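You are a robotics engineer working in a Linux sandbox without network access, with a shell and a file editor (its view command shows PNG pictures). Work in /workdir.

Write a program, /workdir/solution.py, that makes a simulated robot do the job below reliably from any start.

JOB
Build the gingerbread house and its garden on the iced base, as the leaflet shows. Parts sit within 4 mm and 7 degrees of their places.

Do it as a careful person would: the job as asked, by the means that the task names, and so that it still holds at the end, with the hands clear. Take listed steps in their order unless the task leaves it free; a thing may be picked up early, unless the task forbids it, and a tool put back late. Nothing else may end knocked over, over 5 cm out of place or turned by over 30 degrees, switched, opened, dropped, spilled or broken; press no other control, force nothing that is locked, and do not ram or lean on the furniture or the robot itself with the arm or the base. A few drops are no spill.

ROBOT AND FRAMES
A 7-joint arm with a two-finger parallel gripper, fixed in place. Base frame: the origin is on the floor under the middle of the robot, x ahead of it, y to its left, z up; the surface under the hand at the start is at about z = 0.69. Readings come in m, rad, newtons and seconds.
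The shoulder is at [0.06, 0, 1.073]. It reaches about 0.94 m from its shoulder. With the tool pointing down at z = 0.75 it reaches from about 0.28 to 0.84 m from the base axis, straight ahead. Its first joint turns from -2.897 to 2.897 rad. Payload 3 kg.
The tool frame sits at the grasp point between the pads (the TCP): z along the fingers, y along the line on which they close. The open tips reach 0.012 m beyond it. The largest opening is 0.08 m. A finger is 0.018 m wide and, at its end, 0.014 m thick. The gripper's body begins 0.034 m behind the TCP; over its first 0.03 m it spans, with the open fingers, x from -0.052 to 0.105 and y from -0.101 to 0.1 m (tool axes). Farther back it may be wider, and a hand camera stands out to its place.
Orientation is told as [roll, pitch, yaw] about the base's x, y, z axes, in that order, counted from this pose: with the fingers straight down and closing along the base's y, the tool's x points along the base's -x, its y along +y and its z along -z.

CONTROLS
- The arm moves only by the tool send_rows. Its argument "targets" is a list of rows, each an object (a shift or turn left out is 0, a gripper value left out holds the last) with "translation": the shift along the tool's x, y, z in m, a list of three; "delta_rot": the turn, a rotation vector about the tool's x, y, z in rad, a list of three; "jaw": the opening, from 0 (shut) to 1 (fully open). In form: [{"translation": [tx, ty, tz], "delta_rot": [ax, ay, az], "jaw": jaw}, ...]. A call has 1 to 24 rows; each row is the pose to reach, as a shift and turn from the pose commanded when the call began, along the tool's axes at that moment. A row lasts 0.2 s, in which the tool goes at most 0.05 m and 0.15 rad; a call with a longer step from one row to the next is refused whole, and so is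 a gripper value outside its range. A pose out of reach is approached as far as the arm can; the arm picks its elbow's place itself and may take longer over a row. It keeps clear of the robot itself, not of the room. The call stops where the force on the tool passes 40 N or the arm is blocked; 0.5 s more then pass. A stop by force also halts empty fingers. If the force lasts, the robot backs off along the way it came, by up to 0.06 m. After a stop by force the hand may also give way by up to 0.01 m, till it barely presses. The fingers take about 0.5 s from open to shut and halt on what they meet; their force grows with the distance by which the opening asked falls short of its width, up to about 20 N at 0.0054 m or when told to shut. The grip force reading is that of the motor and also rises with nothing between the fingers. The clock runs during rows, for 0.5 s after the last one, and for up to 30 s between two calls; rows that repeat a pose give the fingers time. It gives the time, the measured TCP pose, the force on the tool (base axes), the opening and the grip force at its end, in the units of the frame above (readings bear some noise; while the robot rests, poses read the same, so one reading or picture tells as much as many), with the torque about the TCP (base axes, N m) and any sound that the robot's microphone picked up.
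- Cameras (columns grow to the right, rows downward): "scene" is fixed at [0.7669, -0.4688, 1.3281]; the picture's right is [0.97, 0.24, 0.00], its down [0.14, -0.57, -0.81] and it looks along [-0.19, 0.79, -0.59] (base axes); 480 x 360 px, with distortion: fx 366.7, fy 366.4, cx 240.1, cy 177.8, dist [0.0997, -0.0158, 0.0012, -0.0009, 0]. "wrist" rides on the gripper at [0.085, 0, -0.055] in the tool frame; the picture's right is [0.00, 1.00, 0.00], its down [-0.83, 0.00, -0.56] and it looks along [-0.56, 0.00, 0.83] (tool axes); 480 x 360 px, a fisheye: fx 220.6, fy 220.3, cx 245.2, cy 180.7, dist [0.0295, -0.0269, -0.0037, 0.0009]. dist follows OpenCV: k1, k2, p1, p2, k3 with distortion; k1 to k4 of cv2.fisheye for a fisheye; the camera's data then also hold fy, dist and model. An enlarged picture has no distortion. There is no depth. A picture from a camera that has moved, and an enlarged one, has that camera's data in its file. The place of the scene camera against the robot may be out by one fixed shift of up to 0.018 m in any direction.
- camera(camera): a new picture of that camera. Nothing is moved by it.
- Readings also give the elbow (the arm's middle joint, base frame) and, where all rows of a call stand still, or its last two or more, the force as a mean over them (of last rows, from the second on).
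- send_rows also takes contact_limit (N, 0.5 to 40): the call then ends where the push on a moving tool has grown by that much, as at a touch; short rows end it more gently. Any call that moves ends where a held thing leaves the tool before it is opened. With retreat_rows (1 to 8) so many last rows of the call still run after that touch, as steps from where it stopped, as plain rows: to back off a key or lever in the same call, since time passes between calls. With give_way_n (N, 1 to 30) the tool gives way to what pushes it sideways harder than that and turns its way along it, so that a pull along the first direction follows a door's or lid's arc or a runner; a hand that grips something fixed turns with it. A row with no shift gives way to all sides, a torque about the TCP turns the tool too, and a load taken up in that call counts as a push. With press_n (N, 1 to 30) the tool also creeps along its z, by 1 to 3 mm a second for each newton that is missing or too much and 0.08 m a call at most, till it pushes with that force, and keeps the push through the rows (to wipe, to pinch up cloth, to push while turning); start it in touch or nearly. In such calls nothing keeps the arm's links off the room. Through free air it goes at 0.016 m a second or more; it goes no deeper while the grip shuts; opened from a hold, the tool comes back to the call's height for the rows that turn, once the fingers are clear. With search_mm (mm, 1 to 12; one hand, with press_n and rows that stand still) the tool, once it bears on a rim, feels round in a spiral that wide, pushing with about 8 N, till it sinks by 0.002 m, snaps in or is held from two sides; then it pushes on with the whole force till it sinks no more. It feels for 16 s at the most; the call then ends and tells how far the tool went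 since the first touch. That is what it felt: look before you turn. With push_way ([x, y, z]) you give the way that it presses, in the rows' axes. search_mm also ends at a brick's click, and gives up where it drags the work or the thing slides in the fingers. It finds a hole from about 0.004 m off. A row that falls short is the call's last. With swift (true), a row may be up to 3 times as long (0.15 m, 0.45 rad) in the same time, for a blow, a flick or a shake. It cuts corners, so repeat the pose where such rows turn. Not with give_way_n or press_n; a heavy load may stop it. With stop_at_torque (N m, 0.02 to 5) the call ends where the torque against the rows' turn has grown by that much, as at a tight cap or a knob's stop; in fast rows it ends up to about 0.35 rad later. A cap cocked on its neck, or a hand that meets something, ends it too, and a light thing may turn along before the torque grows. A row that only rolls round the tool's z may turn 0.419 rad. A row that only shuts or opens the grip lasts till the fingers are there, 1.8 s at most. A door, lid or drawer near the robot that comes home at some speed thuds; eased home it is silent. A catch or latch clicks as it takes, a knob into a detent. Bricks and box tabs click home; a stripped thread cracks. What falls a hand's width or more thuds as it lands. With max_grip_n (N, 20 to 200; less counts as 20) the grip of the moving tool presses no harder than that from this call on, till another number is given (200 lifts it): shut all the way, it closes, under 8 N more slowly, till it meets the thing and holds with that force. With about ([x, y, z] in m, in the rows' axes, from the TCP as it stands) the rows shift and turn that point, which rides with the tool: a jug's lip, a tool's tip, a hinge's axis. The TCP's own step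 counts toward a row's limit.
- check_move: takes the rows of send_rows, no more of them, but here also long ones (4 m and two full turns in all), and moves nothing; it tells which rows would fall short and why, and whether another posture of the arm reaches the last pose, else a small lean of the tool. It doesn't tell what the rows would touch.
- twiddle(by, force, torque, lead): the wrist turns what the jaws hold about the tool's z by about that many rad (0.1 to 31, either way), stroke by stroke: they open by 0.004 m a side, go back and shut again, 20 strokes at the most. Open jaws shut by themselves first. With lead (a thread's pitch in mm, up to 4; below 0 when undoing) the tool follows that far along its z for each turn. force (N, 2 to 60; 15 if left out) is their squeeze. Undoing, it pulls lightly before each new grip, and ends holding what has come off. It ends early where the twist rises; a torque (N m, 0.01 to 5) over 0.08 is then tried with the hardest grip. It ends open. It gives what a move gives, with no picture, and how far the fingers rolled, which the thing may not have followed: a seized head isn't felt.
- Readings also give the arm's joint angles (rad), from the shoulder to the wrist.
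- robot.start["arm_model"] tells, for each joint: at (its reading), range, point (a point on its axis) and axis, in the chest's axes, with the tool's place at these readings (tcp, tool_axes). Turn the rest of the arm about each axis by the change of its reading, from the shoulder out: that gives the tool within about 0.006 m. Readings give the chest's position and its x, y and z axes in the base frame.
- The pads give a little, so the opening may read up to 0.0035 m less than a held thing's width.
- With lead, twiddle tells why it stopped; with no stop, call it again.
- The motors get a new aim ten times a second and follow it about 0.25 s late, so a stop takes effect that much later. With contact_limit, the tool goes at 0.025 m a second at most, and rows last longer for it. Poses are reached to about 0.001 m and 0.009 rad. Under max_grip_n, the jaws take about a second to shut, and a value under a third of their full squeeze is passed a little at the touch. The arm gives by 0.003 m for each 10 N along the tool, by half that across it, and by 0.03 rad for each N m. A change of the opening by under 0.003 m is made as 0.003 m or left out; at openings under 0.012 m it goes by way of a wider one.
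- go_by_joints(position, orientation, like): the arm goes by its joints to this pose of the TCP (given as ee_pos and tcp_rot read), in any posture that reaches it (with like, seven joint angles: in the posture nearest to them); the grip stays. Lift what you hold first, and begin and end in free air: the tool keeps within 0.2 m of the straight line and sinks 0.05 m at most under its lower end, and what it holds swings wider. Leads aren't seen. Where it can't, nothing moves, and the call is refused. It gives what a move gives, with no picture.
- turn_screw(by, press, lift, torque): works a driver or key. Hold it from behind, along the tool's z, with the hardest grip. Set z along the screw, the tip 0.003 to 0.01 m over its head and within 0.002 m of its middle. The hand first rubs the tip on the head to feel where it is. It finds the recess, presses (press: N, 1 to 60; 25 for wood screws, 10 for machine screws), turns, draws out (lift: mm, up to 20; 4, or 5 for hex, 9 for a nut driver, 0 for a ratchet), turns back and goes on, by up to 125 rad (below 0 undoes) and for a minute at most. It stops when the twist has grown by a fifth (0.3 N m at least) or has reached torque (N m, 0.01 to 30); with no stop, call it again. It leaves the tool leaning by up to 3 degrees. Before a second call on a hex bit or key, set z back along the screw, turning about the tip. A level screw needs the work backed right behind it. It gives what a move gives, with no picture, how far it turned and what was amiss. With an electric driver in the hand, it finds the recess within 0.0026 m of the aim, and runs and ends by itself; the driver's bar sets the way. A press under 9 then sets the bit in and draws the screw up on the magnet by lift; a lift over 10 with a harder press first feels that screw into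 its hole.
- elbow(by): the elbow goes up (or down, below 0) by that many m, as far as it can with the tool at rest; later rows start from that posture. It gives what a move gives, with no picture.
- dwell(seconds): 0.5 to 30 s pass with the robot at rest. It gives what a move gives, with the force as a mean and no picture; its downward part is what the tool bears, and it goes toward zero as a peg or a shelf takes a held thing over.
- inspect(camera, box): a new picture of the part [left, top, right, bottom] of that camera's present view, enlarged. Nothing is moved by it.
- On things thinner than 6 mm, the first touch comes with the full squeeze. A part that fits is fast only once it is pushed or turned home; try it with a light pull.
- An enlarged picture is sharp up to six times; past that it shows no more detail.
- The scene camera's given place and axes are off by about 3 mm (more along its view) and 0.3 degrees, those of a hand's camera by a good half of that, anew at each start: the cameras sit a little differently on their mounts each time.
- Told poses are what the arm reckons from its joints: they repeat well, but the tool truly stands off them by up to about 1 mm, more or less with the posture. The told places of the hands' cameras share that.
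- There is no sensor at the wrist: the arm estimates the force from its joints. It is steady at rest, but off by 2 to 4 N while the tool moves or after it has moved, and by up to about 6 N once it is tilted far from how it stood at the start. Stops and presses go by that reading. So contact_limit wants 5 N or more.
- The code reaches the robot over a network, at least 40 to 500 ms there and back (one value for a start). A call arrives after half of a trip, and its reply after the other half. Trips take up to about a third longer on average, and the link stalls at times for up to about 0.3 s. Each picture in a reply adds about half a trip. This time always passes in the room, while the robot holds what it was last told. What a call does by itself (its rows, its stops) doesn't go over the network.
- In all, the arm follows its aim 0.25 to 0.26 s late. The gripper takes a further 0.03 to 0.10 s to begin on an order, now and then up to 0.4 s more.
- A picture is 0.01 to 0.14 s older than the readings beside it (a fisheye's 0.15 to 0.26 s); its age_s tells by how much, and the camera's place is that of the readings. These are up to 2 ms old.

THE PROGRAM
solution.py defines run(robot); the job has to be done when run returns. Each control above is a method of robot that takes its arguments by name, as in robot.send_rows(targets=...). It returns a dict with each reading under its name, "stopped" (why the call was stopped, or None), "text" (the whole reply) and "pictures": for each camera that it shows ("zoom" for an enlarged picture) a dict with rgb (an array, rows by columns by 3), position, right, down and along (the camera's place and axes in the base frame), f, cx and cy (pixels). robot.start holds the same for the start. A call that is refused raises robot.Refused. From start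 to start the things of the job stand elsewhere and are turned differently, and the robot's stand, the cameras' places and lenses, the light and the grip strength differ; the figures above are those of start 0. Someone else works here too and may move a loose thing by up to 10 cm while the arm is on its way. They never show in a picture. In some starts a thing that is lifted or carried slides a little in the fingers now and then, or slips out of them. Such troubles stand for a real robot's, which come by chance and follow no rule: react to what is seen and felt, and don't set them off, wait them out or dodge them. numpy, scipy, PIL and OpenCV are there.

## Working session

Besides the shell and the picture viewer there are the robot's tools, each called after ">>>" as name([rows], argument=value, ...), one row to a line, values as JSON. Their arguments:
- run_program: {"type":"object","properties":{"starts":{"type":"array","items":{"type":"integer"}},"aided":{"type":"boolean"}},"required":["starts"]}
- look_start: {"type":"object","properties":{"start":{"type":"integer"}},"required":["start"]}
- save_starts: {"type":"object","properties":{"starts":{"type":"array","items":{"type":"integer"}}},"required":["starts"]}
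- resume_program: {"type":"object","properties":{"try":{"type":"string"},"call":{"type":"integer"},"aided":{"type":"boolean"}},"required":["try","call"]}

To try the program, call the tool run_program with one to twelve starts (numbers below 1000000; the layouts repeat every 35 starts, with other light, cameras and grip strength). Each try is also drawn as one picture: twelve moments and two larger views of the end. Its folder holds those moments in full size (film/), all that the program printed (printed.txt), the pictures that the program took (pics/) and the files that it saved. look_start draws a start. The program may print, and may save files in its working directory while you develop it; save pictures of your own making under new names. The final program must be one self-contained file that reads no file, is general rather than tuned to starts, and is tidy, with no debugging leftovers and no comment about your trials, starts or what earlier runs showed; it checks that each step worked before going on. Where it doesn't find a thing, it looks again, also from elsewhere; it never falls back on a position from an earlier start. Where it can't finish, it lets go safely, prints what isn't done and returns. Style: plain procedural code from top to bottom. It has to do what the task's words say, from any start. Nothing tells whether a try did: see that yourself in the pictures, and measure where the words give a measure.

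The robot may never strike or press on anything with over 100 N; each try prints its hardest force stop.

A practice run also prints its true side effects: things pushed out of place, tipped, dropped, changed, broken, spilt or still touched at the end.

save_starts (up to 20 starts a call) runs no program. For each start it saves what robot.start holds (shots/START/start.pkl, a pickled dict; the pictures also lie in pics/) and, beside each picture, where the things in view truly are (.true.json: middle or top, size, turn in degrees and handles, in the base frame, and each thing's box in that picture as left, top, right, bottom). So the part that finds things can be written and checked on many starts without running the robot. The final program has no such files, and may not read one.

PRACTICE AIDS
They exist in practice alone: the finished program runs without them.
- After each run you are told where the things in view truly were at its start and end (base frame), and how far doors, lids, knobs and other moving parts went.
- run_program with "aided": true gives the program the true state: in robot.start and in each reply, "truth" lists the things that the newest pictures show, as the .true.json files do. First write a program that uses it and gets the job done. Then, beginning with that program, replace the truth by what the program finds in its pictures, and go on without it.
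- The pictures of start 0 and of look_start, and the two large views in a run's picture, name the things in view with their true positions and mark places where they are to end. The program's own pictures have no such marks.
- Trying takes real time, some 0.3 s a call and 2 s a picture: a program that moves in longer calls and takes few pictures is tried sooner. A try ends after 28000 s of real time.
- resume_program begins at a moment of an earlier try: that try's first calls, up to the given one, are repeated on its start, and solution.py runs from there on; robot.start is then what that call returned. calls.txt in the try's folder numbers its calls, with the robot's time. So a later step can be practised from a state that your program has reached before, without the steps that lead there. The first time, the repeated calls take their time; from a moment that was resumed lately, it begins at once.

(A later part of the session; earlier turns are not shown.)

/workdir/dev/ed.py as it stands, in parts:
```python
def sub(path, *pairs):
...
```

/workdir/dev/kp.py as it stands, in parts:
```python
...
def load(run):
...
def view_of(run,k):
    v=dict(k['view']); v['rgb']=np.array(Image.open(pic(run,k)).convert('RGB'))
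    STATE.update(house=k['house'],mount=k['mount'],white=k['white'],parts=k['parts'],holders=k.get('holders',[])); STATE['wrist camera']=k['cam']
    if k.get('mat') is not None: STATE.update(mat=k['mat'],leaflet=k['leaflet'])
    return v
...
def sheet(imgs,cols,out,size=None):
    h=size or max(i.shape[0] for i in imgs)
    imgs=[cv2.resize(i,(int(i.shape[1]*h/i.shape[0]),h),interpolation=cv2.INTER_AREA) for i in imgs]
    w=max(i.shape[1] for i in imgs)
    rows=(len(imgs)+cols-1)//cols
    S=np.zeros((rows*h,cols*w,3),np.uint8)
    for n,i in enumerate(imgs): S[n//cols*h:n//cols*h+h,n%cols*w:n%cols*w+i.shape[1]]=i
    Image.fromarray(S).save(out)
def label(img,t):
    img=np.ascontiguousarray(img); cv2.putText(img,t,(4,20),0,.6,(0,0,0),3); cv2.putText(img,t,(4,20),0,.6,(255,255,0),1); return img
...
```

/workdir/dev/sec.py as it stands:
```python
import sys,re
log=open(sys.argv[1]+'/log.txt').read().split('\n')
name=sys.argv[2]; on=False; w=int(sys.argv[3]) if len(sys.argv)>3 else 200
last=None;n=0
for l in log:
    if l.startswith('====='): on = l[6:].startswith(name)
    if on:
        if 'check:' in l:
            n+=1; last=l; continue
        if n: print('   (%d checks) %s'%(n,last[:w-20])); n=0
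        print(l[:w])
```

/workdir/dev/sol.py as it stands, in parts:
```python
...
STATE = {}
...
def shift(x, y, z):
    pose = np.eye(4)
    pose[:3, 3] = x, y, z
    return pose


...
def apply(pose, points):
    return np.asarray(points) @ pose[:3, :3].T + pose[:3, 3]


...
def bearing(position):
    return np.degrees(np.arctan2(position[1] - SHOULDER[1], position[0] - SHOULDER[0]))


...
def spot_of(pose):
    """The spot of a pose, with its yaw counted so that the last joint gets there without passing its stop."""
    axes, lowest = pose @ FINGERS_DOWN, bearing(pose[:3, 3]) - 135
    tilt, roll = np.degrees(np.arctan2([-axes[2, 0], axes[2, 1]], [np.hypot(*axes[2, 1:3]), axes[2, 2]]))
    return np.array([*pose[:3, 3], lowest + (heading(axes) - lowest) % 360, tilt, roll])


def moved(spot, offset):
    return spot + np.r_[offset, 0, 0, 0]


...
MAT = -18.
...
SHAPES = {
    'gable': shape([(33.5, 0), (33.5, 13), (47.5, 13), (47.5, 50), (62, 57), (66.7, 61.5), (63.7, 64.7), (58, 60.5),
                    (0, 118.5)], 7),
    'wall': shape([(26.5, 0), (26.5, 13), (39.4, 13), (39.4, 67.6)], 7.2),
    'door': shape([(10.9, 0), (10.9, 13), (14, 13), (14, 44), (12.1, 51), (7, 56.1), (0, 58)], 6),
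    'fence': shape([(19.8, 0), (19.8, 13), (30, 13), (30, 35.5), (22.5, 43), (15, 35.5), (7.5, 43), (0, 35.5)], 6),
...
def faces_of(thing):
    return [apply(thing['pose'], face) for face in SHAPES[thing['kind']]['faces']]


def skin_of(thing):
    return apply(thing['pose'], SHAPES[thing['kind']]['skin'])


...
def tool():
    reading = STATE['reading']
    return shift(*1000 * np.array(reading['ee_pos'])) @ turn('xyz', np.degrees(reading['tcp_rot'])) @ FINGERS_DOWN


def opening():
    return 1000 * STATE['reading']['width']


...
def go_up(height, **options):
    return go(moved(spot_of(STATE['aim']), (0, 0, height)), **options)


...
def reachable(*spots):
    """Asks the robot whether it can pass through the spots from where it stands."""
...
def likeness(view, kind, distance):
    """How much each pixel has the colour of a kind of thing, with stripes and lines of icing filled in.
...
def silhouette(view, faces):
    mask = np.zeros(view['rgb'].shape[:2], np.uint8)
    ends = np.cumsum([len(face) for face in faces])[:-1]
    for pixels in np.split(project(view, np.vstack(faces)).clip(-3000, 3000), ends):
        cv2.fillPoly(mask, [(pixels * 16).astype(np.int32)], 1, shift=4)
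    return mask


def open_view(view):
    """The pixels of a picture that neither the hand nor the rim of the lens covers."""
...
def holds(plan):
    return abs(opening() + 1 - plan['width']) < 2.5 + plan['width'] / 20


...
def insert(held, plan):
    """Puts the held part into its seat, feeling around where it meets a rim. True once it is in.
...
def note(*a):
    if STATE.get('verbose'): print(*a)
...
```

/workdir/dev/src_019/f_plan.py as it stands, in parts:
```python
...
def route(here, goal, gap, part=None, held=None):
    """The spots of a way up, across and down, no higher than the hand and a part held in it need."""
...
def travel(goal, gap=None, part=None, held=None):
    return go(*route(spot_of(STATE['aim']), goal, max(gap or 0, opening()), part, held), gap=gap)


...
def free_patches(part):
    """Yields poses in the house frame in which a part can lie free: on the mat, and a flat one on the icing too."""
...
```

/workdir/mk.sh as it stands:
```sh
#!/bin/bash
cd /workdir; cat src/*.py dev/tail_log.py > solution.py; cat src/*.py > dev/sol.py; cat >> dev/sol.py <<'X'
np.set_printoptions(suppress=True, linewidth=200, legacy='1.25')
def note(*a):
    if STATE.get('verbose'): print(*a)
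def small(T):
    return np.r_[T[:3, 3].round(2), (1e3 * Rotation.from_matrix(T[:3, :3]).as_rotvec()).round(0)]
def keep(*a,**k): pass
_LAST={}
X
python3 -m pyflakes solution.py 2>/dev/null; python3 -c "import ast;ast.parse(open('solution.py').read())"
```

View /workdir/runs/019_start42/film.png

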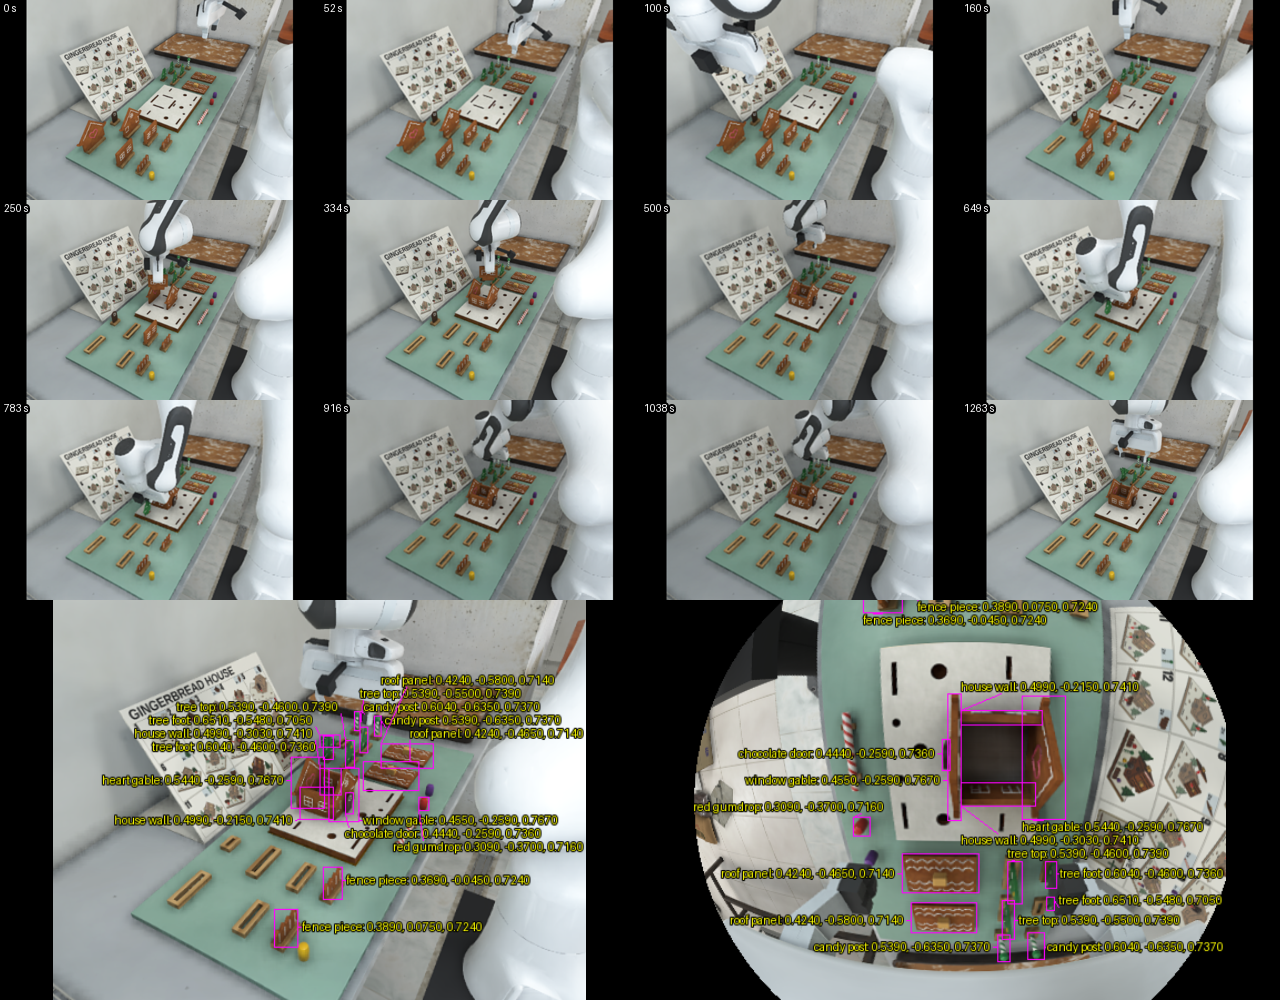

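```bash
cd /workdir; cat dev/slips.py; python3 dev/slips.py $(cd runs; ls -d 015_* 017_* 019_*) 2>&1 | cut -c1-150 | tail -60; grep -c LOST runs/01[579]_*/log.txt | grep -v ':0'
```

```text
import sys; sys.path.insert(0,'/workdir/dev')
from kp import *
n=0
for run in sys.argv[1:]:
    run=run.rstrip('/').split('/')[-1]
    try: K=load(run)
    except Exception: continue
    first=None
    for k in K:
        if k['label'] in('gripped','lead'):
            pose=k['view']['tool']@k['held']
            r=true_of(k,k['kind'],pose)
            want=np.degrees(np.arccos(min(1,pose[2,2])))
            cur=(k['view']['tool'][:3,:3].T@r[0],r[1]['tilt']-want) if r and norm(r[0])<40 else None
            if k['label']=='gripped': first=cur
            if k['label']=='lead' and cur and first:
                n+=1
                if norm(cur[0]-first[0])>2.2 or abs(cur[1]-first[1])>1.6 or norm(cur[0])>3 or abs(cur[1])>2.1:
                    print(run,k['call'],'t',round(k['time']),'%-12s'%k['kind'],first[0].round(1),round(first[1],1),'->',cur[0].round(1),round(cur[1],1),'gravity',(-k['view']['tool'][2,:3]).round(1),'gap',round(k['view']['gap'],1))
print(n,'carries')
015_start12 77 t 102 gable        [ 0.5 -0.1 -0.6] -0.0 -> [ 4.8  0.1 19.1] -0.0 gravity [0.2 0.  1. ] gap 7.0
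015_start3 550 t 774 yellow gumdrop [-1.4 -0.4 -1.3] -0.2 -> [-0.6  1.7 -0.7] 0.6 gravity [ 0.5 -0.   0.9] gap 16.6
015_start3 649 t 921 post         [ 1.6  0.6 -1.9] 0.9 -> [-1.2 -0.8 -3.5] 0.9 gravity [ 0.5 -0.   0.9] gap 15.1
015_start4 196 t 340 door         [ 1.   0.3 -0.6] -0.2 -> [-0.4  0.1  1.7] 0.7 gravity [-0.5 -0.   0.9] gap 26.7
015_start6 164 t 250 wall         [ 0.1  0.9 -0.3] -0.1 -> [ 0.4 -0.8 14.7] 0.9 gravity [0. 0. 1.] gap 6.5
015_start6 487 t 756 red gumdrop  [0.6 1.2 0.4] -0.0 -> [ 0.7 -1.4 -0.7] -0.3 gravity [ 0.2 -0.   1. ] gap 16.7
015_start6 528 t 829 yellow gumdrop [-0.8  0.7 -0.3] -0.0 -> [ 1.4  0.3 -0.8] -0.4 gravity [ 0.5 -0.   0.9] gap 16.7
015_start7 77 t 105 gable        [-0.3  0.1 -0.8] -0.2 -> [-0.6  0.3 18.8] -0.1 gravity [-0.  0.  1.] gap 7.4
017_start37 431 t 563 tree top     [ 0.2 -0.3 -0.7] 1.0 -> [-1.1  1.8 -1.7] 0.6 gravity [0. 0. 1.] gap 5.3
017_start38 464 t 627 tree top     [ 2.6  0.4 -0.4] -0.3 -> [ 0.4 -1.1 -0.5] -0.3 gravity [ 0. -0.  1.] gap 5.3
017_start38 570 t 771 roof panel   [-1.4 -0.3 -0.3] -0.1 -> [-0.9  0.6  4. ] -0.6 gravity [-0.7 -0.   0.7] gap 21.3
017_start41 218 t 328 door         [ 0.6  0.  -0.6] -0.0 -> [ 0.1 -0.4  2.4] 1.9 gravity [-0.5  0.   0.9] gap 26.4
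017_start41 429 t 624 roof panel   [-0.9  0.3 -0.6] -0.1 -> [1.5 0.1 1.2] -4.8 gravity [ 0.7 -0.   0.7] gap 21.2
017_start41 544 t 773 red gumdrop  [ 0.1  0.4 -1. ] -0.2 -> [0.1 0.2 2.1] -0.2 gravity [ 0.2 -0.   1. ] gap 16.8
017_start41 654 t 933 purple gumdrop [-0.5 -0.5 -0.9] -0.1 -> [ 0.8 -0.3  1.9] -0.2 gravity [0.2 0.  1. ] gap 16.4
019_start36 313 t 438 tree foot    [ 0.  -0.4 -1.1] -0.1 -> [-1.9  0.4  4.9] -0.2 gravity [-0.4  0.   0.9] gap 5.5
019_start36 437 t 607 tree top     [-0.4 -0.9 -0.2] -0.2 -> [0.1 1.2 0.5] -0.3 gravity [-0. -0.  1.] gap 5.2
019_start36 532 t 740 roof panel   [-0.4 -1.1 -0.4] -0.2 -> [-1.  -0.2  6.9] -0.3 gravity [0.7 0.  0.7] gap 20.8
019_start42 305 t 525 tree foot    [ 0.7  0.3 -0.2] -0.3 -> [-14.   -0.4  23. ] 12.7 gravity [-0.4  0.   0.9] gap 5.3
019_start42 407 t 668 tree foot    [ 0.7  0.3 -0.2] -0.3 -> [-14.6  -0.6  22.7] 13.7 gravity [-0.4 -0.   0.9] gap 5.3
019_start42 519 t 825 tree foot    [ 0.7  0.3 -0.2] -0.3 -> [-15.4   0.2  21.4] 17.0 gravity [-0.4 -0.   0.9] gap 5.3
019_start42 632 t 984 tree foot    [ 0.7  0.3 -0.2] -0.3 -> [-16.8   0.2  20.5] 19.8 gravity [-0.4  0.   0.9] gap 5.3
019_start46 333 t 487 door         [ 2.   0.4 -6.2] -0.2 -> [ 2.2  0.2 -5.5] -0.3 gravity [-0.5 -0.   0.9] gap 26.9
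019_start46 861 t 1240 fence        [ 0.2  0.  -2.2] 0.7 -> [ 0.3 -0.2 -3.2] 0.9 gravity [ 0.2 -0.   1. ] gap 5.5
019_start51 602 t 946 roof panel   [-0.1 -0.1 -0.6] -0.2 -> [-0.6 -0.5  2.2] -1.9 gravity [-0.7 -0.   0.7] gap 21.1
543 carries
runs/015_start12/log.txt:1
runs/015_start6/log.txt:1
runs/017_start53/log.txt:1
runs/019_start51/log.txt:1
runs/019_start53/log.txt:1
```

```bash
cd /workdir; cat dev/show.py; grep -h '^stands' runs/01[79]_*/log.txt | awk '{print $3, $4, $5}' | sort -n | head -30; echo; for r in runs/01[79]_*; do awk -v r=$r '/^=====/{s=$2" "$3" "$4} /^stands/{ if ($5>2.5 || $3<0.7) print r, s, $0}' $r/log.txt; done
```

```text
import sys; sys.path.insert(0,'/workdir/dev')
from kp import *
run=sys.argv[1]; lo,hi=int(sys.argv[2]),int(sys.argv[3]); ims=[]
labels=sys.argv[4].split(',') if len(sys.argv)>4 and sys.argv[4] else None
for k in load(run):
    if lo<=k['call']<=hi and (not labels or k['label'] in labels):
        v=view_of(run,k); im=v['rgb'].copy()
        pose=v['tool']@k['held'] if 'held' in k else k.get('pose',k.get('target'))
        if pose is not None and 'kind' in k:
            im=draw(v,k['kind'],pose); r=true_of(k,k['kind'],pose)
            if r: print(k['call'],k['label'],k['kind'],(v['tool'][:3,:3].T@r[0]).round(1),'tilt',r[1]['tilt'],'gap',round(v['gap'],1))
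        ims.append(label(im,k['label']+' %d'%k['call']))
sheet(ims,int(sys.argv[5]) if len(sys.argv)>5 else 4,'/tmp/a.png',int(sys.argv[6]) if len(sys.argv)>6 else 330)
0.18 72 1.0
0.19 25 1.2
0.23 30 0.9
0.32 39 0.5
0.38 46 4.7
0.38 52 2.2
0.44 49 0.5
0.47 37 1.7
0.49 54 4.3
0.52 51 3.7
0.53 48 4.2
0.53 67 6.4
0.54 49 0.7
0.55 66 6.0
0.57 41 1.0
0.58 744 1.5
0.61 793 1.3
0.62 51 2.3
0.62 695 1.8
0.63 37 1.8
0.64 71 1.3
0.64 771 2.1
0.66 34 4.7
0.66 768 1.7
0.67 660 1.5
0.68 787 2.1
0.68 799 2.0
0.69 382 2.4
0.69 628 2.0
0.7 723 2.0

runs/017_start35 door 0 298.2 stands 2 0.52 51 3.7
runs/017_start35 right roof panel stands 2 0.69 382 2.4
runs/017_start35 ridge stick 0 stands 2 0.58 744 1.5
runs/017_start37 door 0 308.6 stands 2 0.44 49 0.5
runs/017_start37 right roof panel stands 2 0.96 399 3.6
runs/017_start37 ridge stick 0 stands 2 0.61 793 1.3
runs/017_start39 door 0 324.1 stands 2 0.32 39 0.5
runs/017_start40 door 0 258.8 stands 2 0.53 48 4.2
runs/017_start41 door 0 281.1 stands 2 0.54 49 0.7
runs/017_start45 door 0 258.6 stands 2 0.55 66 6.0
runs/017_start47 door 0 271.4 stands 2 0.19 25 1.2
runs/017_start47 ridge stick 0 stands 2 0.66 768 1.7
runs/017_start47 yellow gumdrop 0 stands 2 0.87 114 2.8
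runs/017_start52 door 0 265.9 stands 2 0.63 37 1.8
runs/017_start52 ridge stick 0 stands 2 0.64 771 2.1
runs/017_start53 door 0 258.9 stands 2 0.38 46 4.7
runs/019_start36 door 0 313.7 stands 2 0.18 72 1.0
runs/019_start36 left roof panel stands 2 0.85 389 3.8
runs/019_start36 red gumdrop 0 stands 2 0.85 111 2.8
runs/019_start39 door 0 374.7 stands 2 0.38 52 2.2
runs/019_start42 door 0 401.8 stands 2 0.64 71 1.3
runs/019_start43 door 0 357.3 stands 2 0.57 41 1.0
runs/019_start43 ridge stick 0 stands 2 0.68 799 2.0
runs/019_start44 left wall 0 stands 2 0.98 129 3.7
runs/019_start44 door 0 302.7 stands 2 0.62 51 2.3
runs/019_start44 red gumdrop 0 stands 2 0.89 116 2.6
runs/019_start46 door 0 315.9 stands 2 0.23 30 0.9
runs/019_start46 door 2 426.3 stands 2 0.88 49 2.8
runs/019_start46 left roof panel stands 2 0.87 378 3.4
runs/019_start46 ridge stick 0 stands 2 0.69 628 2.0
runs/019_start48 door 0 293.2 stands 2 0.47 37 1.7
runs/019_start48 ridge stick 0 stands 2 0.68 787 2.1
runs/019_start49 right roof panel stands 2 0.98 326 3.1
runs/019_start49 ridge stick 0 stands 2 0.67 660 1.5
runs/019_start50 right wall 0 stands 2 0.95 390 9.6
runs/019_start50 door 0 317.6 stands 2 0.49 54 4.3
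runs/019_start50 ridge stick 0 stands 2 0.62 695 1.8
runs/019_start51 door 3 537.6 stands 2 0.53 67 6.4
runs/019_start54 door 0 343.8 stands 2 0.66 34 4.7
```

```bash
cd /workdir; cat dev/kp.py; cat > dev/t30.py <<'X'
import sys; sys.path.insert(0,'/workdir/dev')
from kp import *
ims=[]
for run in sys.argv[1:]:
    ks=[k for k in load(run) if k['label']=='after' and k['kind']=='door'][:2]
    for k in ks:
        v=view_of(run,k)
        ims.append(label(v['rgb'].copy(),run[4:]+' %d'%k['call']))
sheet(ims,6,'/tmp/a.png',230)
X
python3 dev/t30.py 019_start54 019_start36 019_start46 019_start39 019_start50 017_start47 017_start39 017_start45 019_start43
```

```text
import pickle,sys,glob,json,numpy as np,cv2
sys.path.insert(0,'/workdir/dev')
from sol import *
from PIL import Image
def load(run):
    out=[]
    with open(f'/workdir/runs/{run}/keep.pkl','rb') as f:
        while True:
            try: out.append(pickle.load(f))
            except EOFError: break
    for a,b in zip(out[-2::-1],out[::-1]):
        if a['call']==b['call'] and a['label']==b['label']=='look': a['back']=b.get('back',0)+1
    return out
_M={}
def pic(run,k):
    if run not in _M:
        calls=[int(l.split()[0]) for l in open(f'/workdir/runs/{run}/calls.txt') if l.split()[0].isdigit() and l.split()[3] in('camera','inspect')]
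        fs=sorted([f for f in glob.glob(f'/workdir/runs/{run}/pics/*.png') if not f.split('/')[-1].startswith('000_')],key=lambda f:int(f.split('/')[-1].split('_')[0]))
        assert len(calls)==len(fs),(len(calls),len(fs))
        _M[run]=dict(zip(calls,fs))
    c=list(_M[run]); return _M[run][c[c.index(k['call'])-k.get('back',0)]]
def view_of(run,k):
    v=dict(k['view']); v['rgb']=np.array(Image.open(pic(run,k)).convert('RGB'))
    STATE.update(house=k['house'],mount=k['mount'],white=k['white'],parts=k['parts'],holders=k.get('holders',[])); STATE['wrist camera']=k['cam']
    if k.get('mat') is not None: STATE.update(mat=k['mat'],leaflet=k['leaflet'])
    return v
def draw(v,kind,pose,col=(0,255,255),img=None):
    img=v['rgb'].copy() if img is None else img
    for f in SHAPES[kind]['faces']:
        px=project(v,apply(pose,f)).clip(-3000,3000)
        cv2.polylines(img,[(px*16).astype(np.int32)],True,col,1,cv2.LINE_AA,4)
    return img
def sheet(imgs,cols,out,size=None):
    h=size or max(i.shape[0] for i in imgs)
    imgs=[cv2.resize(i,(int(i.shape[1]*h/i.shape[0]),h),interpolation=cv2.INTER_AREA) for i in imgs]
    w=max(i.shape[1] for i in imgs)
    rows=(len(imgs)+cols-1)//cols
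    S=np.zeros((rows*h,cols*w,3),np.uint8)
    for n,i in enumerate(imgs): S[n//cols*h:n//cols*h+h,n%cols*w:n%cols*w+i.shape[1]]=i
    Image.fromarray(S).save(out)
def label(img,t):
    img=np.ascontiguousarray(img); cv2.putText(img,t,(4,20),0,.6,(0,0,0),3); cv2.putText(img,t,(4,20),0,.6,(255,255,0),1); return img
def rims(v,house,img,col=(255,0,0)):
    for p in project(v,apply(house,base_rims()[0])):
        cv2.circle(img,(int(p[0]*16),int(p[1]*16)),12,col,-1,cv2.LINE_AA,4)
    return img
NAME={'gable':'gable','wall':'house wall','door':'door','fence':'fence','tree foot':'tree foot','tree top':'tree top','roof panel':'roof','ridge stick':'stick','post':'post','red gumdrop':'red gum','yellow gumdrop':'yellow gum','purple gumdrop':'purple gum'}
def mid(kind):
    b=SHAPES[kind]['skin']; return (b.min(0)+b.max(0))/2
def true_of(k,kind,pose):
    c=apply(pose,mid(kind)); best=None
    for t in k['truth'] or []:
        if NAME[kind] in t['name'] and 'centre' in t:
            d=1000*np.array(t['centre'])-c
            if best is None or norm(d)<norm(best[0]): best=(d,t)
    return best
```

View /tmp/a.png

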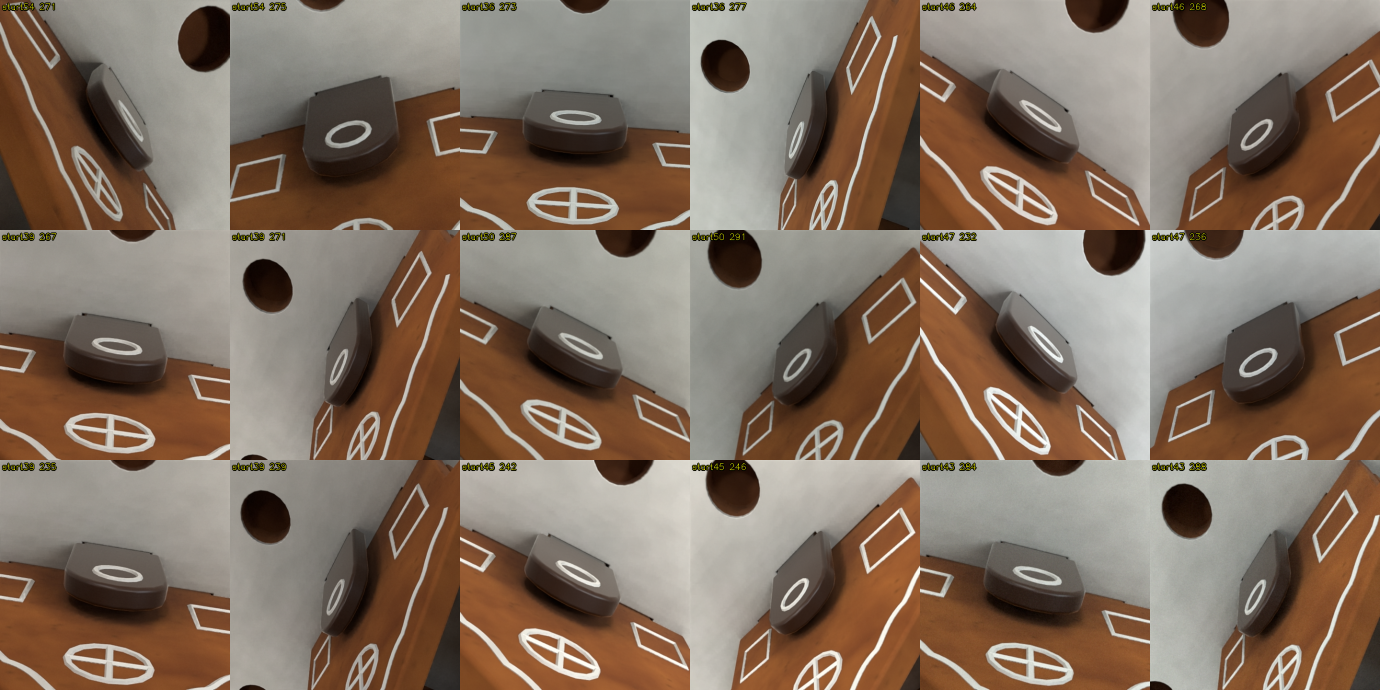

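```bash
cd /workdir; python3 dev/sec.py runs/019_start50 'right wall' 150 | grep -v unw | head -24; python3 dev/sec.py runs/019_start46 'door' 150 | grep -v unw | head -30;  python3 dev/sec.py runs/019_start51 'door' 150 | grep -v unw | head -50
```

```text
===== right wall 0 213.4
plan 1 2.3 [10.4  6. ] 8 [ 0.  0. 54.] [374. 381. 756. 135.   0.   0.] [603. 244. 761.  45.   0.  -0.] final
look 1 [0.99] [-0.48 -0.3  -0.    0.   -0.    3.  ]
plan 1 1.9 [10.4  6. ] 8 [ 0.  0. 54.] [374. 381. 756. 135.   0.   0.] [603. 244. 761.  45.   0.  -0.] final
there 0.99 198
grip [-0.05 -0.28 -0.14  0.   -2.    4.  ] 7.0 [0.56, 0.524, 0.253, 2.354, -0.426, 0.304, -1.162]
carried 7.0 [0.258, 0.443, 0.164, 2.049, -0.099, 0.66, -0.826]
base [-0.11  0.09  0.   -0.    0.    1.  ] 353 354
lower (0, 0) [-0.1 -0.2 -0.2] False [0.0, 0.3, 0.1] 7.0
base [-0.06 -0.07  0.   -0.    0.    1.  ] 329 340
stands 2 0.99 190 1.2
base [ 0.13 -0.25  0.   -0.    0.    1.  ] 243 247
stands 2 0.99 138 1.3
base [ 0.17  0.08  0.   -0.    0.    1.  ] 333 333
stands 2 0.95 390 9.6
plan 1 0.3 [7.5 7.5] 8 [ 0.  0. 92.] [540. 243. 799. -45.  -0.  -0.] [540. 243. 799. -45.  -0.  -0.] final
STRAIGHTEN
base [ 0.03 -0.3  -0.   -0.    0.    0.  ] 335 335
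stands 2 0.88 312 1.0
===== door 0 315.9
plan 1 16.3 [10.   5.8] 28 [ 0. 11. 34.] [497. 560. 734. 223.  30.   0.] [525. 299. 740. 225.  30.   0.] final
look 1 [0.82] [ 0.97  0.08  0.   -0.    0.   31.  ]
plan 1 15.5 [10.   5.8] 28 [ 0. 11. 34.] [497. 561. 734. 225.  30.   0.] [525. 299. 740. 225.  30.   0.] final
there 0.93 91
grip [ 0.27  0.04 -0.3  -2.   -1.   -4.  ] 26.9 [0.93, 0.953, -0.124, 1.724, -0.738, -0.072, -2.297]
carried 26.9 [0.525, 0.604, -0.108, 2.445, -0.513, -0.463, -2.946]
base [ 0.13  0.42  0.   -0.   -0.   -0.  ] 241 241
lower (0, 0) [ 0.4 -0.4 -0.2] False [0.6, -0.7, -0.2] 26.9
base [ 0.33 -0.02  0.   -0.   -0.    1.  ] 309 332
stands 2 0.23 30 0.9
===== door 1 378.7
look 4 [0.43] [  1.4    1.35  -0.93  26.   -30.    -3.  ]
door [0.42, 0.42, 0.25, 0.24, 0.21, 0.19, 0.18, 0.17]
found [[-0.01  0.01  1.  ]] [  1. -56. -18.]
===== door 2 426.3
look 4 [0.94] [  0.43  -2.1    0.73 -36.    17.     2.  ]
plan 1 26.9 [4.4 8.2] 28 [ 0. 11. 38.] [526. 299. 738. 225.  30.   0.] [525. 299. 744. 225.  30.   0.] final
there 0.0 0
grip [-0.12  0.23  0.14  2.   -2.    2.  ] 26.9 [0.003, 0.798, 0.414, 1.974, -2.517, 0.049, -1.183]
carried 26.9 [-0.101, 0.667, 0.483, 2.114, -2.428, 0.044, -1.278]
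base [ 0.35  0.82  0.   -0.   -0.    0.  ] 248 252
  #342 send_rows: stopped in row 11: the force on the tool changed by as much  {}
lower (0, 0) [-0.1 -0.7  8. ] True [-0.6, -1.9, 1.9] 26.9
base [ 0.17 -0.03  0.   -0.   -0.    0.  ] 310 328
stands 2 0.88 49 2.8
===== door 0 341.7
plan 1 18.8 [10.   5.8] 28 [ 0. 11. 34.] [498. 490. 735. 223.  30.   0.] [525. 228. 741. 225.  30.   0.] final
look 1 [0.85] [ 0.08  1.06 -0.   -0.    0.   45.  ]
plan 1 18.1 [10.   5.8] 28 [ 0. 11. 34.] [497. 489. 735. 225.  30.   0.] [525. 228. 741. 225.  30.   0.] final
there 0.89 92
grip [-0.04 -0.19  0.18 -4.    1.    1.  ] 26.9 [0.988, 0.883, -0.271, 1.943, -0.696, -0.255, -2.334]
carried 26.9 [0.234, 0.574, 0.026, 2.539, -0.527, -0.494, -3.145]
base [-0.08 -0.05  0.    0.    0.   -0.  ] 245 245
  #256 send_rows: stopped in row 9: the held thing left the tool; the commande {}
NOT IN
LOST 377.9 [  0. -67.  58.]
===== door 1 391.3
look 4 [0.28] [  -2.94  -13.84   22.06 -159.    -61.     44.  ]
door [0.71, 0.45, 0.34, 0.25, 0.23, 0.22, 0.22, 0.22]
found [[-0.02  1.   -0.01]] [ -1. -61.   2.]
===== door 2 439.0
look 4 [0.66, 0.45] [ -0.61   0.38   1.02 -34.    -5.    34.  ]
   (1 checks)   #313 check: row 9 (row 9: joint 2, 5 at its end (1 is at the shoulder); short by 0.014 m and 0
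no plan 1
   (4 checks)   #317 check: row 8 (row 8: joint 5 at its end (1 is at the shoulder); short by 0.019 m and 0.0 
plan 5 39.1 [5.2 7. ] 28 [ -0. -13.  38.] [499. 207. 735. 222.  51.   0.] [497. 489. 739.  43. -39.  -0.] STATION
there 0.89 110
grip [ 0.03 -0.69  0.43 -1.   -5.   -5.  ] 26.9 [-1.271, 1.67, 0.965, 2.358, -2.857, 0.539, -2.145]
carried 26.9 [-0.321, 1.449, 1.166, 1.972, -2.349, 0.824, 1.311]
  #340 send_rows: stopped in row 11: the force on the tool changed by as much  {}
lower (0, 0) [-0.1  0.2  1.4] True [-0.8, 0.5, 0.7] 26.9
===== door 3 537.6
plan 1 18.7 [10.   5.8] 28 [ 0. 11. 34.] [498. 490. 735. 223.  30.   0.] [525. 228. 741. 225.  30.   0.] final
look 1 [0.82] [ 0.18 -1.17 -0.    0.   -0.    3.  ]
plan 1 17.9 [10.   5.8] 28 [ 0. 11. 34.] [497. 489. 735. 223.  30.   0.] [525. 228. 741. 225.  30.   0.] final
there 0.86 91
grip [-0.    0.17 -0.49 -2.   -4.   -2.  ] 26.700000000000003 [0.998, 0.871, -0.237, 1.981, -0.459, -0.243, -2.522]
carried 26.700000000000003 [0.147, 0.567, 0.126, 2.555, -0.443, -0.466, -3.241]
base [-0.04  0.14  0.    0.    0.    0.  ] 244 245
lower (0, 0) [-0.2 -0.2 -0.1] False [-0.1, -1.0, 0.1] 26.700000000000003
base [ 0.15 -0.13  0.    0.    0.    0.  ] 266 291
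stands 2 0.53 67 6.4
===== door 4 601.7
look 4 [0.7] [  0.09   1.     0.26  14.   -11.    -2.  ]
found [[-0.  0.  1.]] [ -0. -55. -13.]
===== door 5 628.1
```

```bash
cd /workdir; cat > dev/t31.py <<'X'
import sys; sys.path.insert(0,'/workdir/dev')
from kp import *
for run in sys.argv[1:]:
    last={}
    for k in load(run):
        for t in k['truth'] or []:
            if 'gable' in t['name'] and 'tilt' in t:
                cur=(round(t['tilt'],0),)
                if abs(t['tilt'])>1.5 and last.get(t['name'])!=cur and k['time']>150: print(run,k['call'],k['label'],k.get('kind'),t['name'],t['tilt'],t['centre'])
                last[t['name']]=cur
X
python3 dev/t31.py $(cd runs; ls -d 019_*) | head -40
```

```text
019_start50 170 after wall window gable 5 [0.537, 0.24, 0.767]
019_start51 277 look door window gable 4 [0.538, 0.241, 0.767]
```

```bash
cd /workdir; python3 dev/sec.py runs/019_start50 'left wall' 150 | grep -v unw | head -14;  python3 dev/sec.py runs/019_start50 'window gable' 150 | grep -v unw | head -14; cat > dev/t32.py <<'X'
import sys; sys.path.insert(0,'/workdir/dev')
from kp import *
run=sys.argv[1]
for k in load(run):
    if int(sys.argv[2])<=k['call']<=int(sys.argv[3]):
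        for t in k['truth'] or []:
            if sys.argv[4] in t['name']: print(k['call'],k['label'],k.get('kind'),t['name'],t.get('tilt'),t['centre'],t.get('yaw',t.get('turn')))
X
python3 dev/t32.py 019_start50 120 235 'window'; python3 dev/show.py 019_start50 150 200 lead,after 4 300 >/dev/null
```

```text
===== left wall 0 162.7
plan 1 2.1 [10.4  6.2] 8 [ 0.  0. 54.] [308. 483. 756. 135.   0.   0.] [541. 306. 761.  45.   0.  -0.] final
look 1 [0.99] [-0.98 -0.4  -0.   -0.    0.   -1.  ]
plan 1 1.7 [10.4  6.2] 8 [ 0.  0. 54.] [307. 484. 756. 135.   0.   0.] [541. 306. 761.  45.   0.  -0.] final
there 0.98 194
grip [ 0.31 -0.08 -0.06  0.   -5.    2.  ] 7.0 [0.728, 0.618, 0.319, 2.178, -0.447, 0.414, -0.949]
carried 7.0 [0.347, 0.384, 0.215, 2.155, -0.127, 0.616, -0.651]
base [ 0.05  0.14  0.   -0.    0.    1.  ] 392 394
  #164 send_rows: stopped in row 13: the force on the tool changed by as much  {}
lower (0, 0) [ 0.3  0.4 -0. ] True [-0.6, 1.0, 0.5] 7.0
base [ 0.09 -0.13  0.   -0.    0.    1.  ] 392 405
stands 2 0.98 179 1.2
===== window gable 0 120.8
plan 1 0.4 [7.5 7.5] 8 [ 0.  0. 92.] [435. 442. 794. 135.   0.   0.] [540. 243. 799. 135.   0.   0.] final
look 1 [0.95] [ -0.62  -1.11  -0.    -0.     0.   -11.  ]
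plan 1 0.0 [7.5 7.5] 8 [ 0.  0. 92.] [434. 441. 794. 135.   0.   0.] [540. 243. 799. 135.   0.   0.] final
there 0.99 162
grip [ 0.14  0.44  0.14 -4.   -3.   -5.  ] 7.0 [0.569, 0.574, 0.283, 2.087, -0.3, 0.52, -1.286]
carried 7.0 [0.199, 0.386, 0.255, 2.257, -0.187, 0.524, -1.759]
base [ 0.13 -0.04  0.   -0.    0.   -0.  ] 435 435
lower (0, 0) [ 0.1  0.6 -0.2] False [-0.8, -0.6, 0.2] 7.0
base [-0.64 -0.05  0.   -0.    0.   -0.  ] 405 405
stands 2 0.98 526 0.7
131 after gable window gable 0 [0.541, 0.243, 0.767] -45.0
135 after gable window gable 0 [0.541, 0.243, 0.767] -45.0
142 look wall window gable 0 [0.541, 0.243, 0.767] -45.0
145 pregrasp wall window gable 0 [0.541, 0.243, 0.767] -45.0
150 gripped wall window gable 0 [0.541, 0.243, 0.767] -45.0
153 lead wall window gable 0 [0.541, 0.243, 0.767] -45.0
154 lead scene wall window gable 0 [0.541, 0.243, 0.767] -45.0
170 after wall window gable 5 [0.537, 0.24, 0.767] -45.0
174 after wall window gable 5 [0.537, 0.24, 0.767] -45.0
181 look wall window gable 5 [0.537, 0.24, 0.767] -45.0
184 pregrasp wall window gable 5 [0.537, 0.24, 0.767] -45.0
191 gripped wall window gable 5 [0.537, 0.24, 0.767] -45.0
194 lead wall window gable 5 [0.537, 0.24, 0.767] -45.0
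195 lead scene wall window gable 5 [0.537, 0.24, 0.767] -45.0
211 after wall window gable 5 [0.537, 0.24, 0.767] -45.0
215 after wall window gable 5 [0.537, 0.24, 0.767] -45.0
221 after gable window gable 5 [0.537, 0.24, 0.767] -45.0
225 after gable window gable 5 [0.537, 0.24, 0.767] -45.0
231 after gable window gable 5 [0.537, 0.24, 0.767] -45.0
235 after gable window gable 5 [0.537, 0.24, 0.767] -45.0
```

View /tmp/a.png

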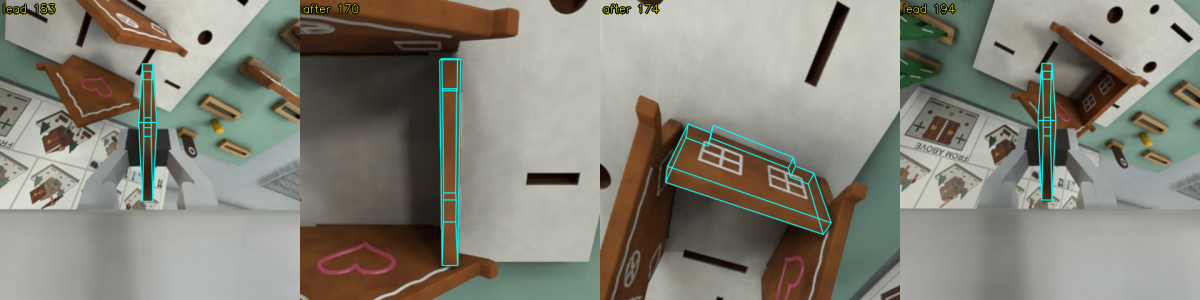

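```bash
cd /workdir; cat dev/ed.py; cat > dev/t33.py <<'X'
import sys; sys.path.insert(0,'/workdir/dev')
from kp import *
import sol
def filled(view, part):
    body = cv2.erode(silhouette(view, [np.c_[f[:,:2], f[:,2].clip(STATE['house'][2,3])] for f in faces_of(part)]), np.ones((3,3))) & open_view(view)
    d = norm(skin_of(part).mean(0) - view['pose'][:3,3])
    return likeness(view, part['kind'], d)[body>0].mean() if body.sum()>30 else -1
for run in sys.argv[1:]:
    K=load(run)
    ks=[k for k in K if k['label']=='after' and k['kind']=='door'][:2]
    if not ks: continue
    vs=[view_of(run,k) for k in ks]
    part=[p for p in STATE['parts'] if p['kind']=='door'][0]
    pos=[round(filled(v,part),2) for v in vs]
    side=[round(filled(v,dict(part,pose=part['pose']@shift(30,0,0))),2) for v in vs]
    neg=[]
    for k in [k for k in K if k['label']=='after' and k['kind'] in('gable','wall')][2:]:
        v=view_of(run,k); neg.append(round(filled(v,part),2))
    print(run,pos,side,neg)
X
python3 dev/t33.py $(cd runs; ls -d 017_* 019_*)
```

```text
def sub(path, *pairs):
    path='/workdir/src/'+path if '/' not in path else path
    path+='' if path.endswith('.py') else '.py'
    s=open(path).read()
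    for a,b in pairs:
        if isinstance(a,tuple):
            assert s.count(a[0])==1,(path,a,s.count(a[0])); i=s.index(a[0]); a=s[i:s.index(a[1],i)] if a[1] else s[i:]
        assert s.count(a)==1,(path,a,s.count(a))
        s=s.replace(a,b)
    open(path,'w').write(s)
017_start35 [0.61, 0.87] [0.06, 0.09] [0.17, 0.27, 0.19, 0.0, 0.04, 0.21]
017_start37 [0.72, 0.77] [0.07, 0.1] [0.3, 0.23, 0.04, 0.07, 0.08, 0.12]
017_start38 [0.73, 0.84] [0.07, 0.12] [0.11, 0.24, 0.12, 0.0, 0.02, 0.1]
017_start39 [0.75, 0.75] [0.14, 0.17] [0.07, 0.23, 0.09, 0.0, 0.06, 0.41]
017_start40 [0.45, 0.83] [0.07, 0.11] [0.03, 0.1, 0.01, 0.0, 0.01, 0.0]
017_start41 [0.72, 0.78] [0.08, 0.1] [0.04, 0.19, 0.02, 0.01, 0.13, 0.16]
017_start45 [0.57, 0.84] [0.08, 0.09] [0.2, 0.17, 0.01, 0.0, 0.01, 0.06]
017_start47 [0.5, 0.86] [0.08, 0.12] [0.15, 0.22, 0.05, 0.0, 0.04, 0.18]
017_start52 [0.75, 0.79] [0.12, 0.12] [0.33, 0.35, 0.13, 0.01, 0.22, 0.28]
017_start53 [0.6, 0.83] [0.05, 0.1] [0.05, 0.16, 0.02, 0.0, 0.02, 0.02]
019_start36 [0.75, 0.73] [0.23, 0.12] [0.07, 0.29, 0.06, 0.01, 0.03, 0.38, 0.3, 0.06, 0.53, 0.43]
019_start39 [0.8, 0.77] [0.18, 0.15] [0.08, 0.28, 0.17, 0.01, 0.07, 0.07, 0.34, 0.02, 0.53, 0.47]
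019_start42 [0.76, 0.74] [0.15, 0.11] [0.03, 0.23, 0.14, 0.0, 0.02, 0.09, 0.17, 0.03, 0.51, 0.4]
019_start43 [0.73, 0.76] [0.15, 0.12] [0.27, 0.36, 0.16, 0.0, 0.13, 0.23, 0.37, 0.0, 0.52, 0.44]
019_start44 [0.75, 0.77] [0.14, 0.09] [0.08, 0.25, 0.13, 0.0, 0.03, 0.07, 0.2, 0.0, 0.21, 0.34]
019_start46 [0.54, 0.84] [0.07, 0.1] [0.26, 0.16, 0.02, 0.0, 0.02, 0.08, 0.34, 0.22, 0.25, 0.26]
019_start48 [0.74, 0.78] [0.11, 0.13] [0.06, 0.19, 0.08, 0.01, 0.06, 0.24, 0.34, 0.0, 0.44, 0.36]
019_start49 [0.74, 0.81] [0.11, 0.18] [0.17, 0.22, 0.03, 0.0, 0.11, 0.2, 0.38, 0.06, 0.44, 0.34]
019_start50 [0.7, 0.83] [0.09, 0.15] [0.21, 0.29, 0.15, 0.18, 0.09, 0.02, 0.18, 0.0, 0.29, 0.43, 0.33, 0.36]
019_start51 [0.56, 0.83] [0.06, 0.1] [0.03, 0.17, 0.09, 0.0, 0.01, 0.0, 0.12, 0.0, 0.45, 0.23]
019_start54 [0.6, 0.86] [0.19, 0.16] [0.25, 0.24, 0.08, 0.01, 0.06, 0.24, 0.19, 0.58, 0.38, 0.29]
```

```bash
cd /workdir; grep -H 'RESULT.*dropped' runs/016_*/log.txt | sed 's/runs.016_//; s/.log.txt:RESULT//' | awk '{k=$(NF-2); r[k]=r[k]" "$1":"$NF} END{for(k in r) print k, r[k]}'; cat dev/where.py; cat dev/t19.py; cat dev/scene.py
```

```text
fence  start15:True start17:True start2:False start8:False start8:False
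panel  start15:True start15:True start16:False start16:True start17:True start17:True start2:True start2:True start8:False
wall  start15:False start16:True start8:False
top  start16:True start7:False
post  start15:False start16:False start17:True start8:False
gumdrop  start15:False start15:False start16:False start16:False start17:True start2:True start2:True start7:True start7:True start8:True start8:True start8:True
stick  start15:False start16:False start17:True start2:True start7:False start8:False
door  start15:False start16:False start17:False start2:False start7:False start8:False
import sys; sys.path.insert(0,'/workdir/dev')
from kp import *
# true places (house frame) of things with a name, over a run
run,name=sys.argv[1],sys.argv[2]; last=None
for k in load(run):
    for t in k['truth'] or []:
        if name in t['name'] and 'centre' in t:
            c=apply(inv(k['house']),1000*np.array(t['centre']))
            if last is None or norm(c-last)>4:
                print(run,k['call'],k['label'],t['name'],c.round(),'tilt',t['tilt'],'yaw',round(t['yaw']-heading(k['house'])))
            last=c; break
from scene import *
rng=np.random.default_rng(int(sys.argv[1])); N=int(sys.argv[2])
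def drop(n,rng):
    s=int(rng.integers(20)); H,part,place=setup(s,n); kind=part['kind']
    src=(inv(H)@part['pose'])[:3,3]; tree=KDTree(obstacles(part)); R=rests(kind,True)
    while True:
        t=rng.random(); xy=src[:2]*t+place[:2,3]*(1-t)+rng.normal(0,25,2)
        on=abs(xy[0])<130 and -135<xy[1]<65
        part['pose']=H@shift(*xy,0)@turn('z',rng.random()*360)@R[int(on)]; part['fallen']=True
        sk=skin_of(part); hs=apply(inv(H),sk)
        inside=(abs(hs[:,0])<131)&(hs[:,1]>-136)&(hs[:,1]<66)
        up=sk[hs[:,2]>hs[:,2].min()+2]
        if (inside.mean()>.7 if on else not inside.any()) and tree.query(up)[0].min()>1.5 and not (n>3 and abs(xy).max()<45): return s,H,part,place,xy
for n in map(int,sys.argv[3:]):
  for trial in range(N):
    s,H,part,place,xy=drop(n,rng); o=[];t0=time.time(); yaw=heading(inv(H)@part['pose'])
    for hop in range(5):
        pl=workable_plan(part,place)
        if pl is None:
            sp=workable_drag(part)
            if sp is None: o.append('NO PLAN');break
            o.append('drag %.0f/%.0f t%d'%(norm(sp[-1,:2]-sp[0,:2]),sp[-1,3]-sp[0,3],sp[0,4])); part['pose']=sol._LAST['drag']@part['pose']; continue
        A,B=spot_of(pl['source']@pl['grasp']),spot_of(pl['pose']@pl['spin']@pl['grasp'])
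        o.append('w%d t%d>%d %s'%(pl['width'],A[4],B[4],'F' if pl['place'] is not None else ('mat' if pl['seating']==ON_MAT else 'holder')))
        part.update(pose=pl['pose']@pl['spin'],fallen=pl['fallen'])
        if pl['place'] is not None: break
    print(STEPS[n][0],s,xy.round(),round(yaw),' | '.join(o),'%.0fs'%(time.time()-t0),flush=True)
from kit import *
import sys,time,sol
sol.reachable=lambda *spots: all(posture(s)[1]>-36 and 240<posture(s)[0]<717 for s in spots)
def setup(s,n):
    name,kind,place=STEPS[n]
    H=STATE['house']=true_house(s);STATE['aim']=pose_of([450,100,950,0,0,0])
    STATE['parts']=[dict(kind=k,pose=kit_pose(H,x,y),place=None,fallen=False,pink=.4*(x==0)) for k,x,y in KIT+[('yellow gumdrop',60,-285)]]
    STATE['holders']=[{'kind':p['kind']+' holder','for':p['kind'],'pose':p['pose']} for p in STATE['parts'] if p['kind']+' holder' in SHAPES]
    STATE['mat']=np.array([[-408,-222],[411,-222],[411,138],[-408,138]],np.float32)[:,None]
    board = grid(np.arange(-160, 161, 10), np.arange(0, 290, 10), 0).reshape(-1, 3)
    STATE['leaflet'] = apply(STATE['house'] @ shift(0, 135, MAT) @ turn('x', 72), board)
    for _,k,p in STEPS[:n+1]:
        part=[q for q in STATE['parts'] if q['kind']==k and q['place'] is None][0]
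        if _!=name: part['pose']=H@p;part['place']=p
    return H,part,place
```

```bash
cd /workdir/dev; cat > e5.py <<'X'
from ed import sub
sub('e_find', ("column = volume[np.unique((core[:, 2] / 6).round().astype(int))].mean(0)",
               "column = volume.take(np.unique((core[:, 2] / 6).round().astype(int)), 0, mode='clip').mean(0)"))
sub('g_job',
('''def stands(part):
    """Checks from two sides that a part is where it was put, and follows the base if that has been shifted."""
''','''def filled(view, part):
    """How much of a part's outline above the icing is filled with its colour in a picture."""
    faces = [np.c_[face[:, :2], face[:, 2].clip(STATE['house'][2, 3])] for face in faces_of(part)]
    body = cv2.erode(silhouette(view, faces), np.ones((3, 3))) & open_view(view)
    image = likeness(view, part['kind'], norm(skin_of(part).mean(0) - view['pose'][:3, 3]))
    return (image * body).sum() / (body.sum() + 1)


def stands(part):
    """Checks from two sides that a part is where it was put, and follows the base if that has been shifted.

    The door has no clear outline in the shadow of the gable, so it is known by its colour alone.
    """
'''),
('''    if not views:
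        return True
    slack = [2] * 3''','''    if not views:
        return True
    if part['kind'] == 'door':
        note('filled', [filled(view, part) for view in views])
        return np.mean([filled(view, part) for view in views]) > .55
    slack = [2] * 3'''),
('''    if not inserted and holds(plan):
        go_up(-80, stride=3, contact_limit=7)
''','''    if not inserted and holds(plan):
        set_aside(part, held)
'''),
('''# ---------------------------------------------------------------- the job
''','''def set_aside(part, held):
    """Lowers a held part that goes in nowhere onto a free patch, where it can be picked up anew."""
    here = spot_of(STATE['aim'])
    for patch in free_patches(part):
        point = apply(STATE['house'] @ patch, SHAPES[part['kind']]['within'].mean(0))
        spot = moved(here, point - skin_of(part).mean(0) + [0, 0, 90])
        spot[3] += bearing(spot) - bearing(here)
        if reachable(*route(here, spot, opening(), part, held)):
            travel(spot, None, part, held)
            break
    go_up(STATE['house'][2, 3] + MAT + 12 - tool()[2, 3], stride=3, contact_limit=7)
    part['pose'] = tool() @ held
    note('SET ASIDE', (inv(STATE['house']) @ tool())[:3, 3].round())


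# ---------------------------------------------------------------- the job
'''),
('''                if name == 'right wall' and part['kind'] == 'gable':''','''                if name in ('right wall', 'right tree top') and part['kind'] == 'gable':'''),
)
X
python3 e5.py; cd ..; ./mk.sh; sed -n '/^def free_patches/,/^def stations/p' src/f_plan.py | head -5
```

```text
def free_patches(part):
    """Yields poses in the house frame in which a part can lie free: on the mat, and a flat one on the icing too."""
    kind, points = part['kind'], apply(inv(STATE['house']), obstacles(part))
    for floor, count in ((MAT, 3), (0, 2 * (kind in HOLDERS))):
        things = KDTree(points[(floor + 1 < points[:, 2]) & (points[:, 2] < 150), :2])
```

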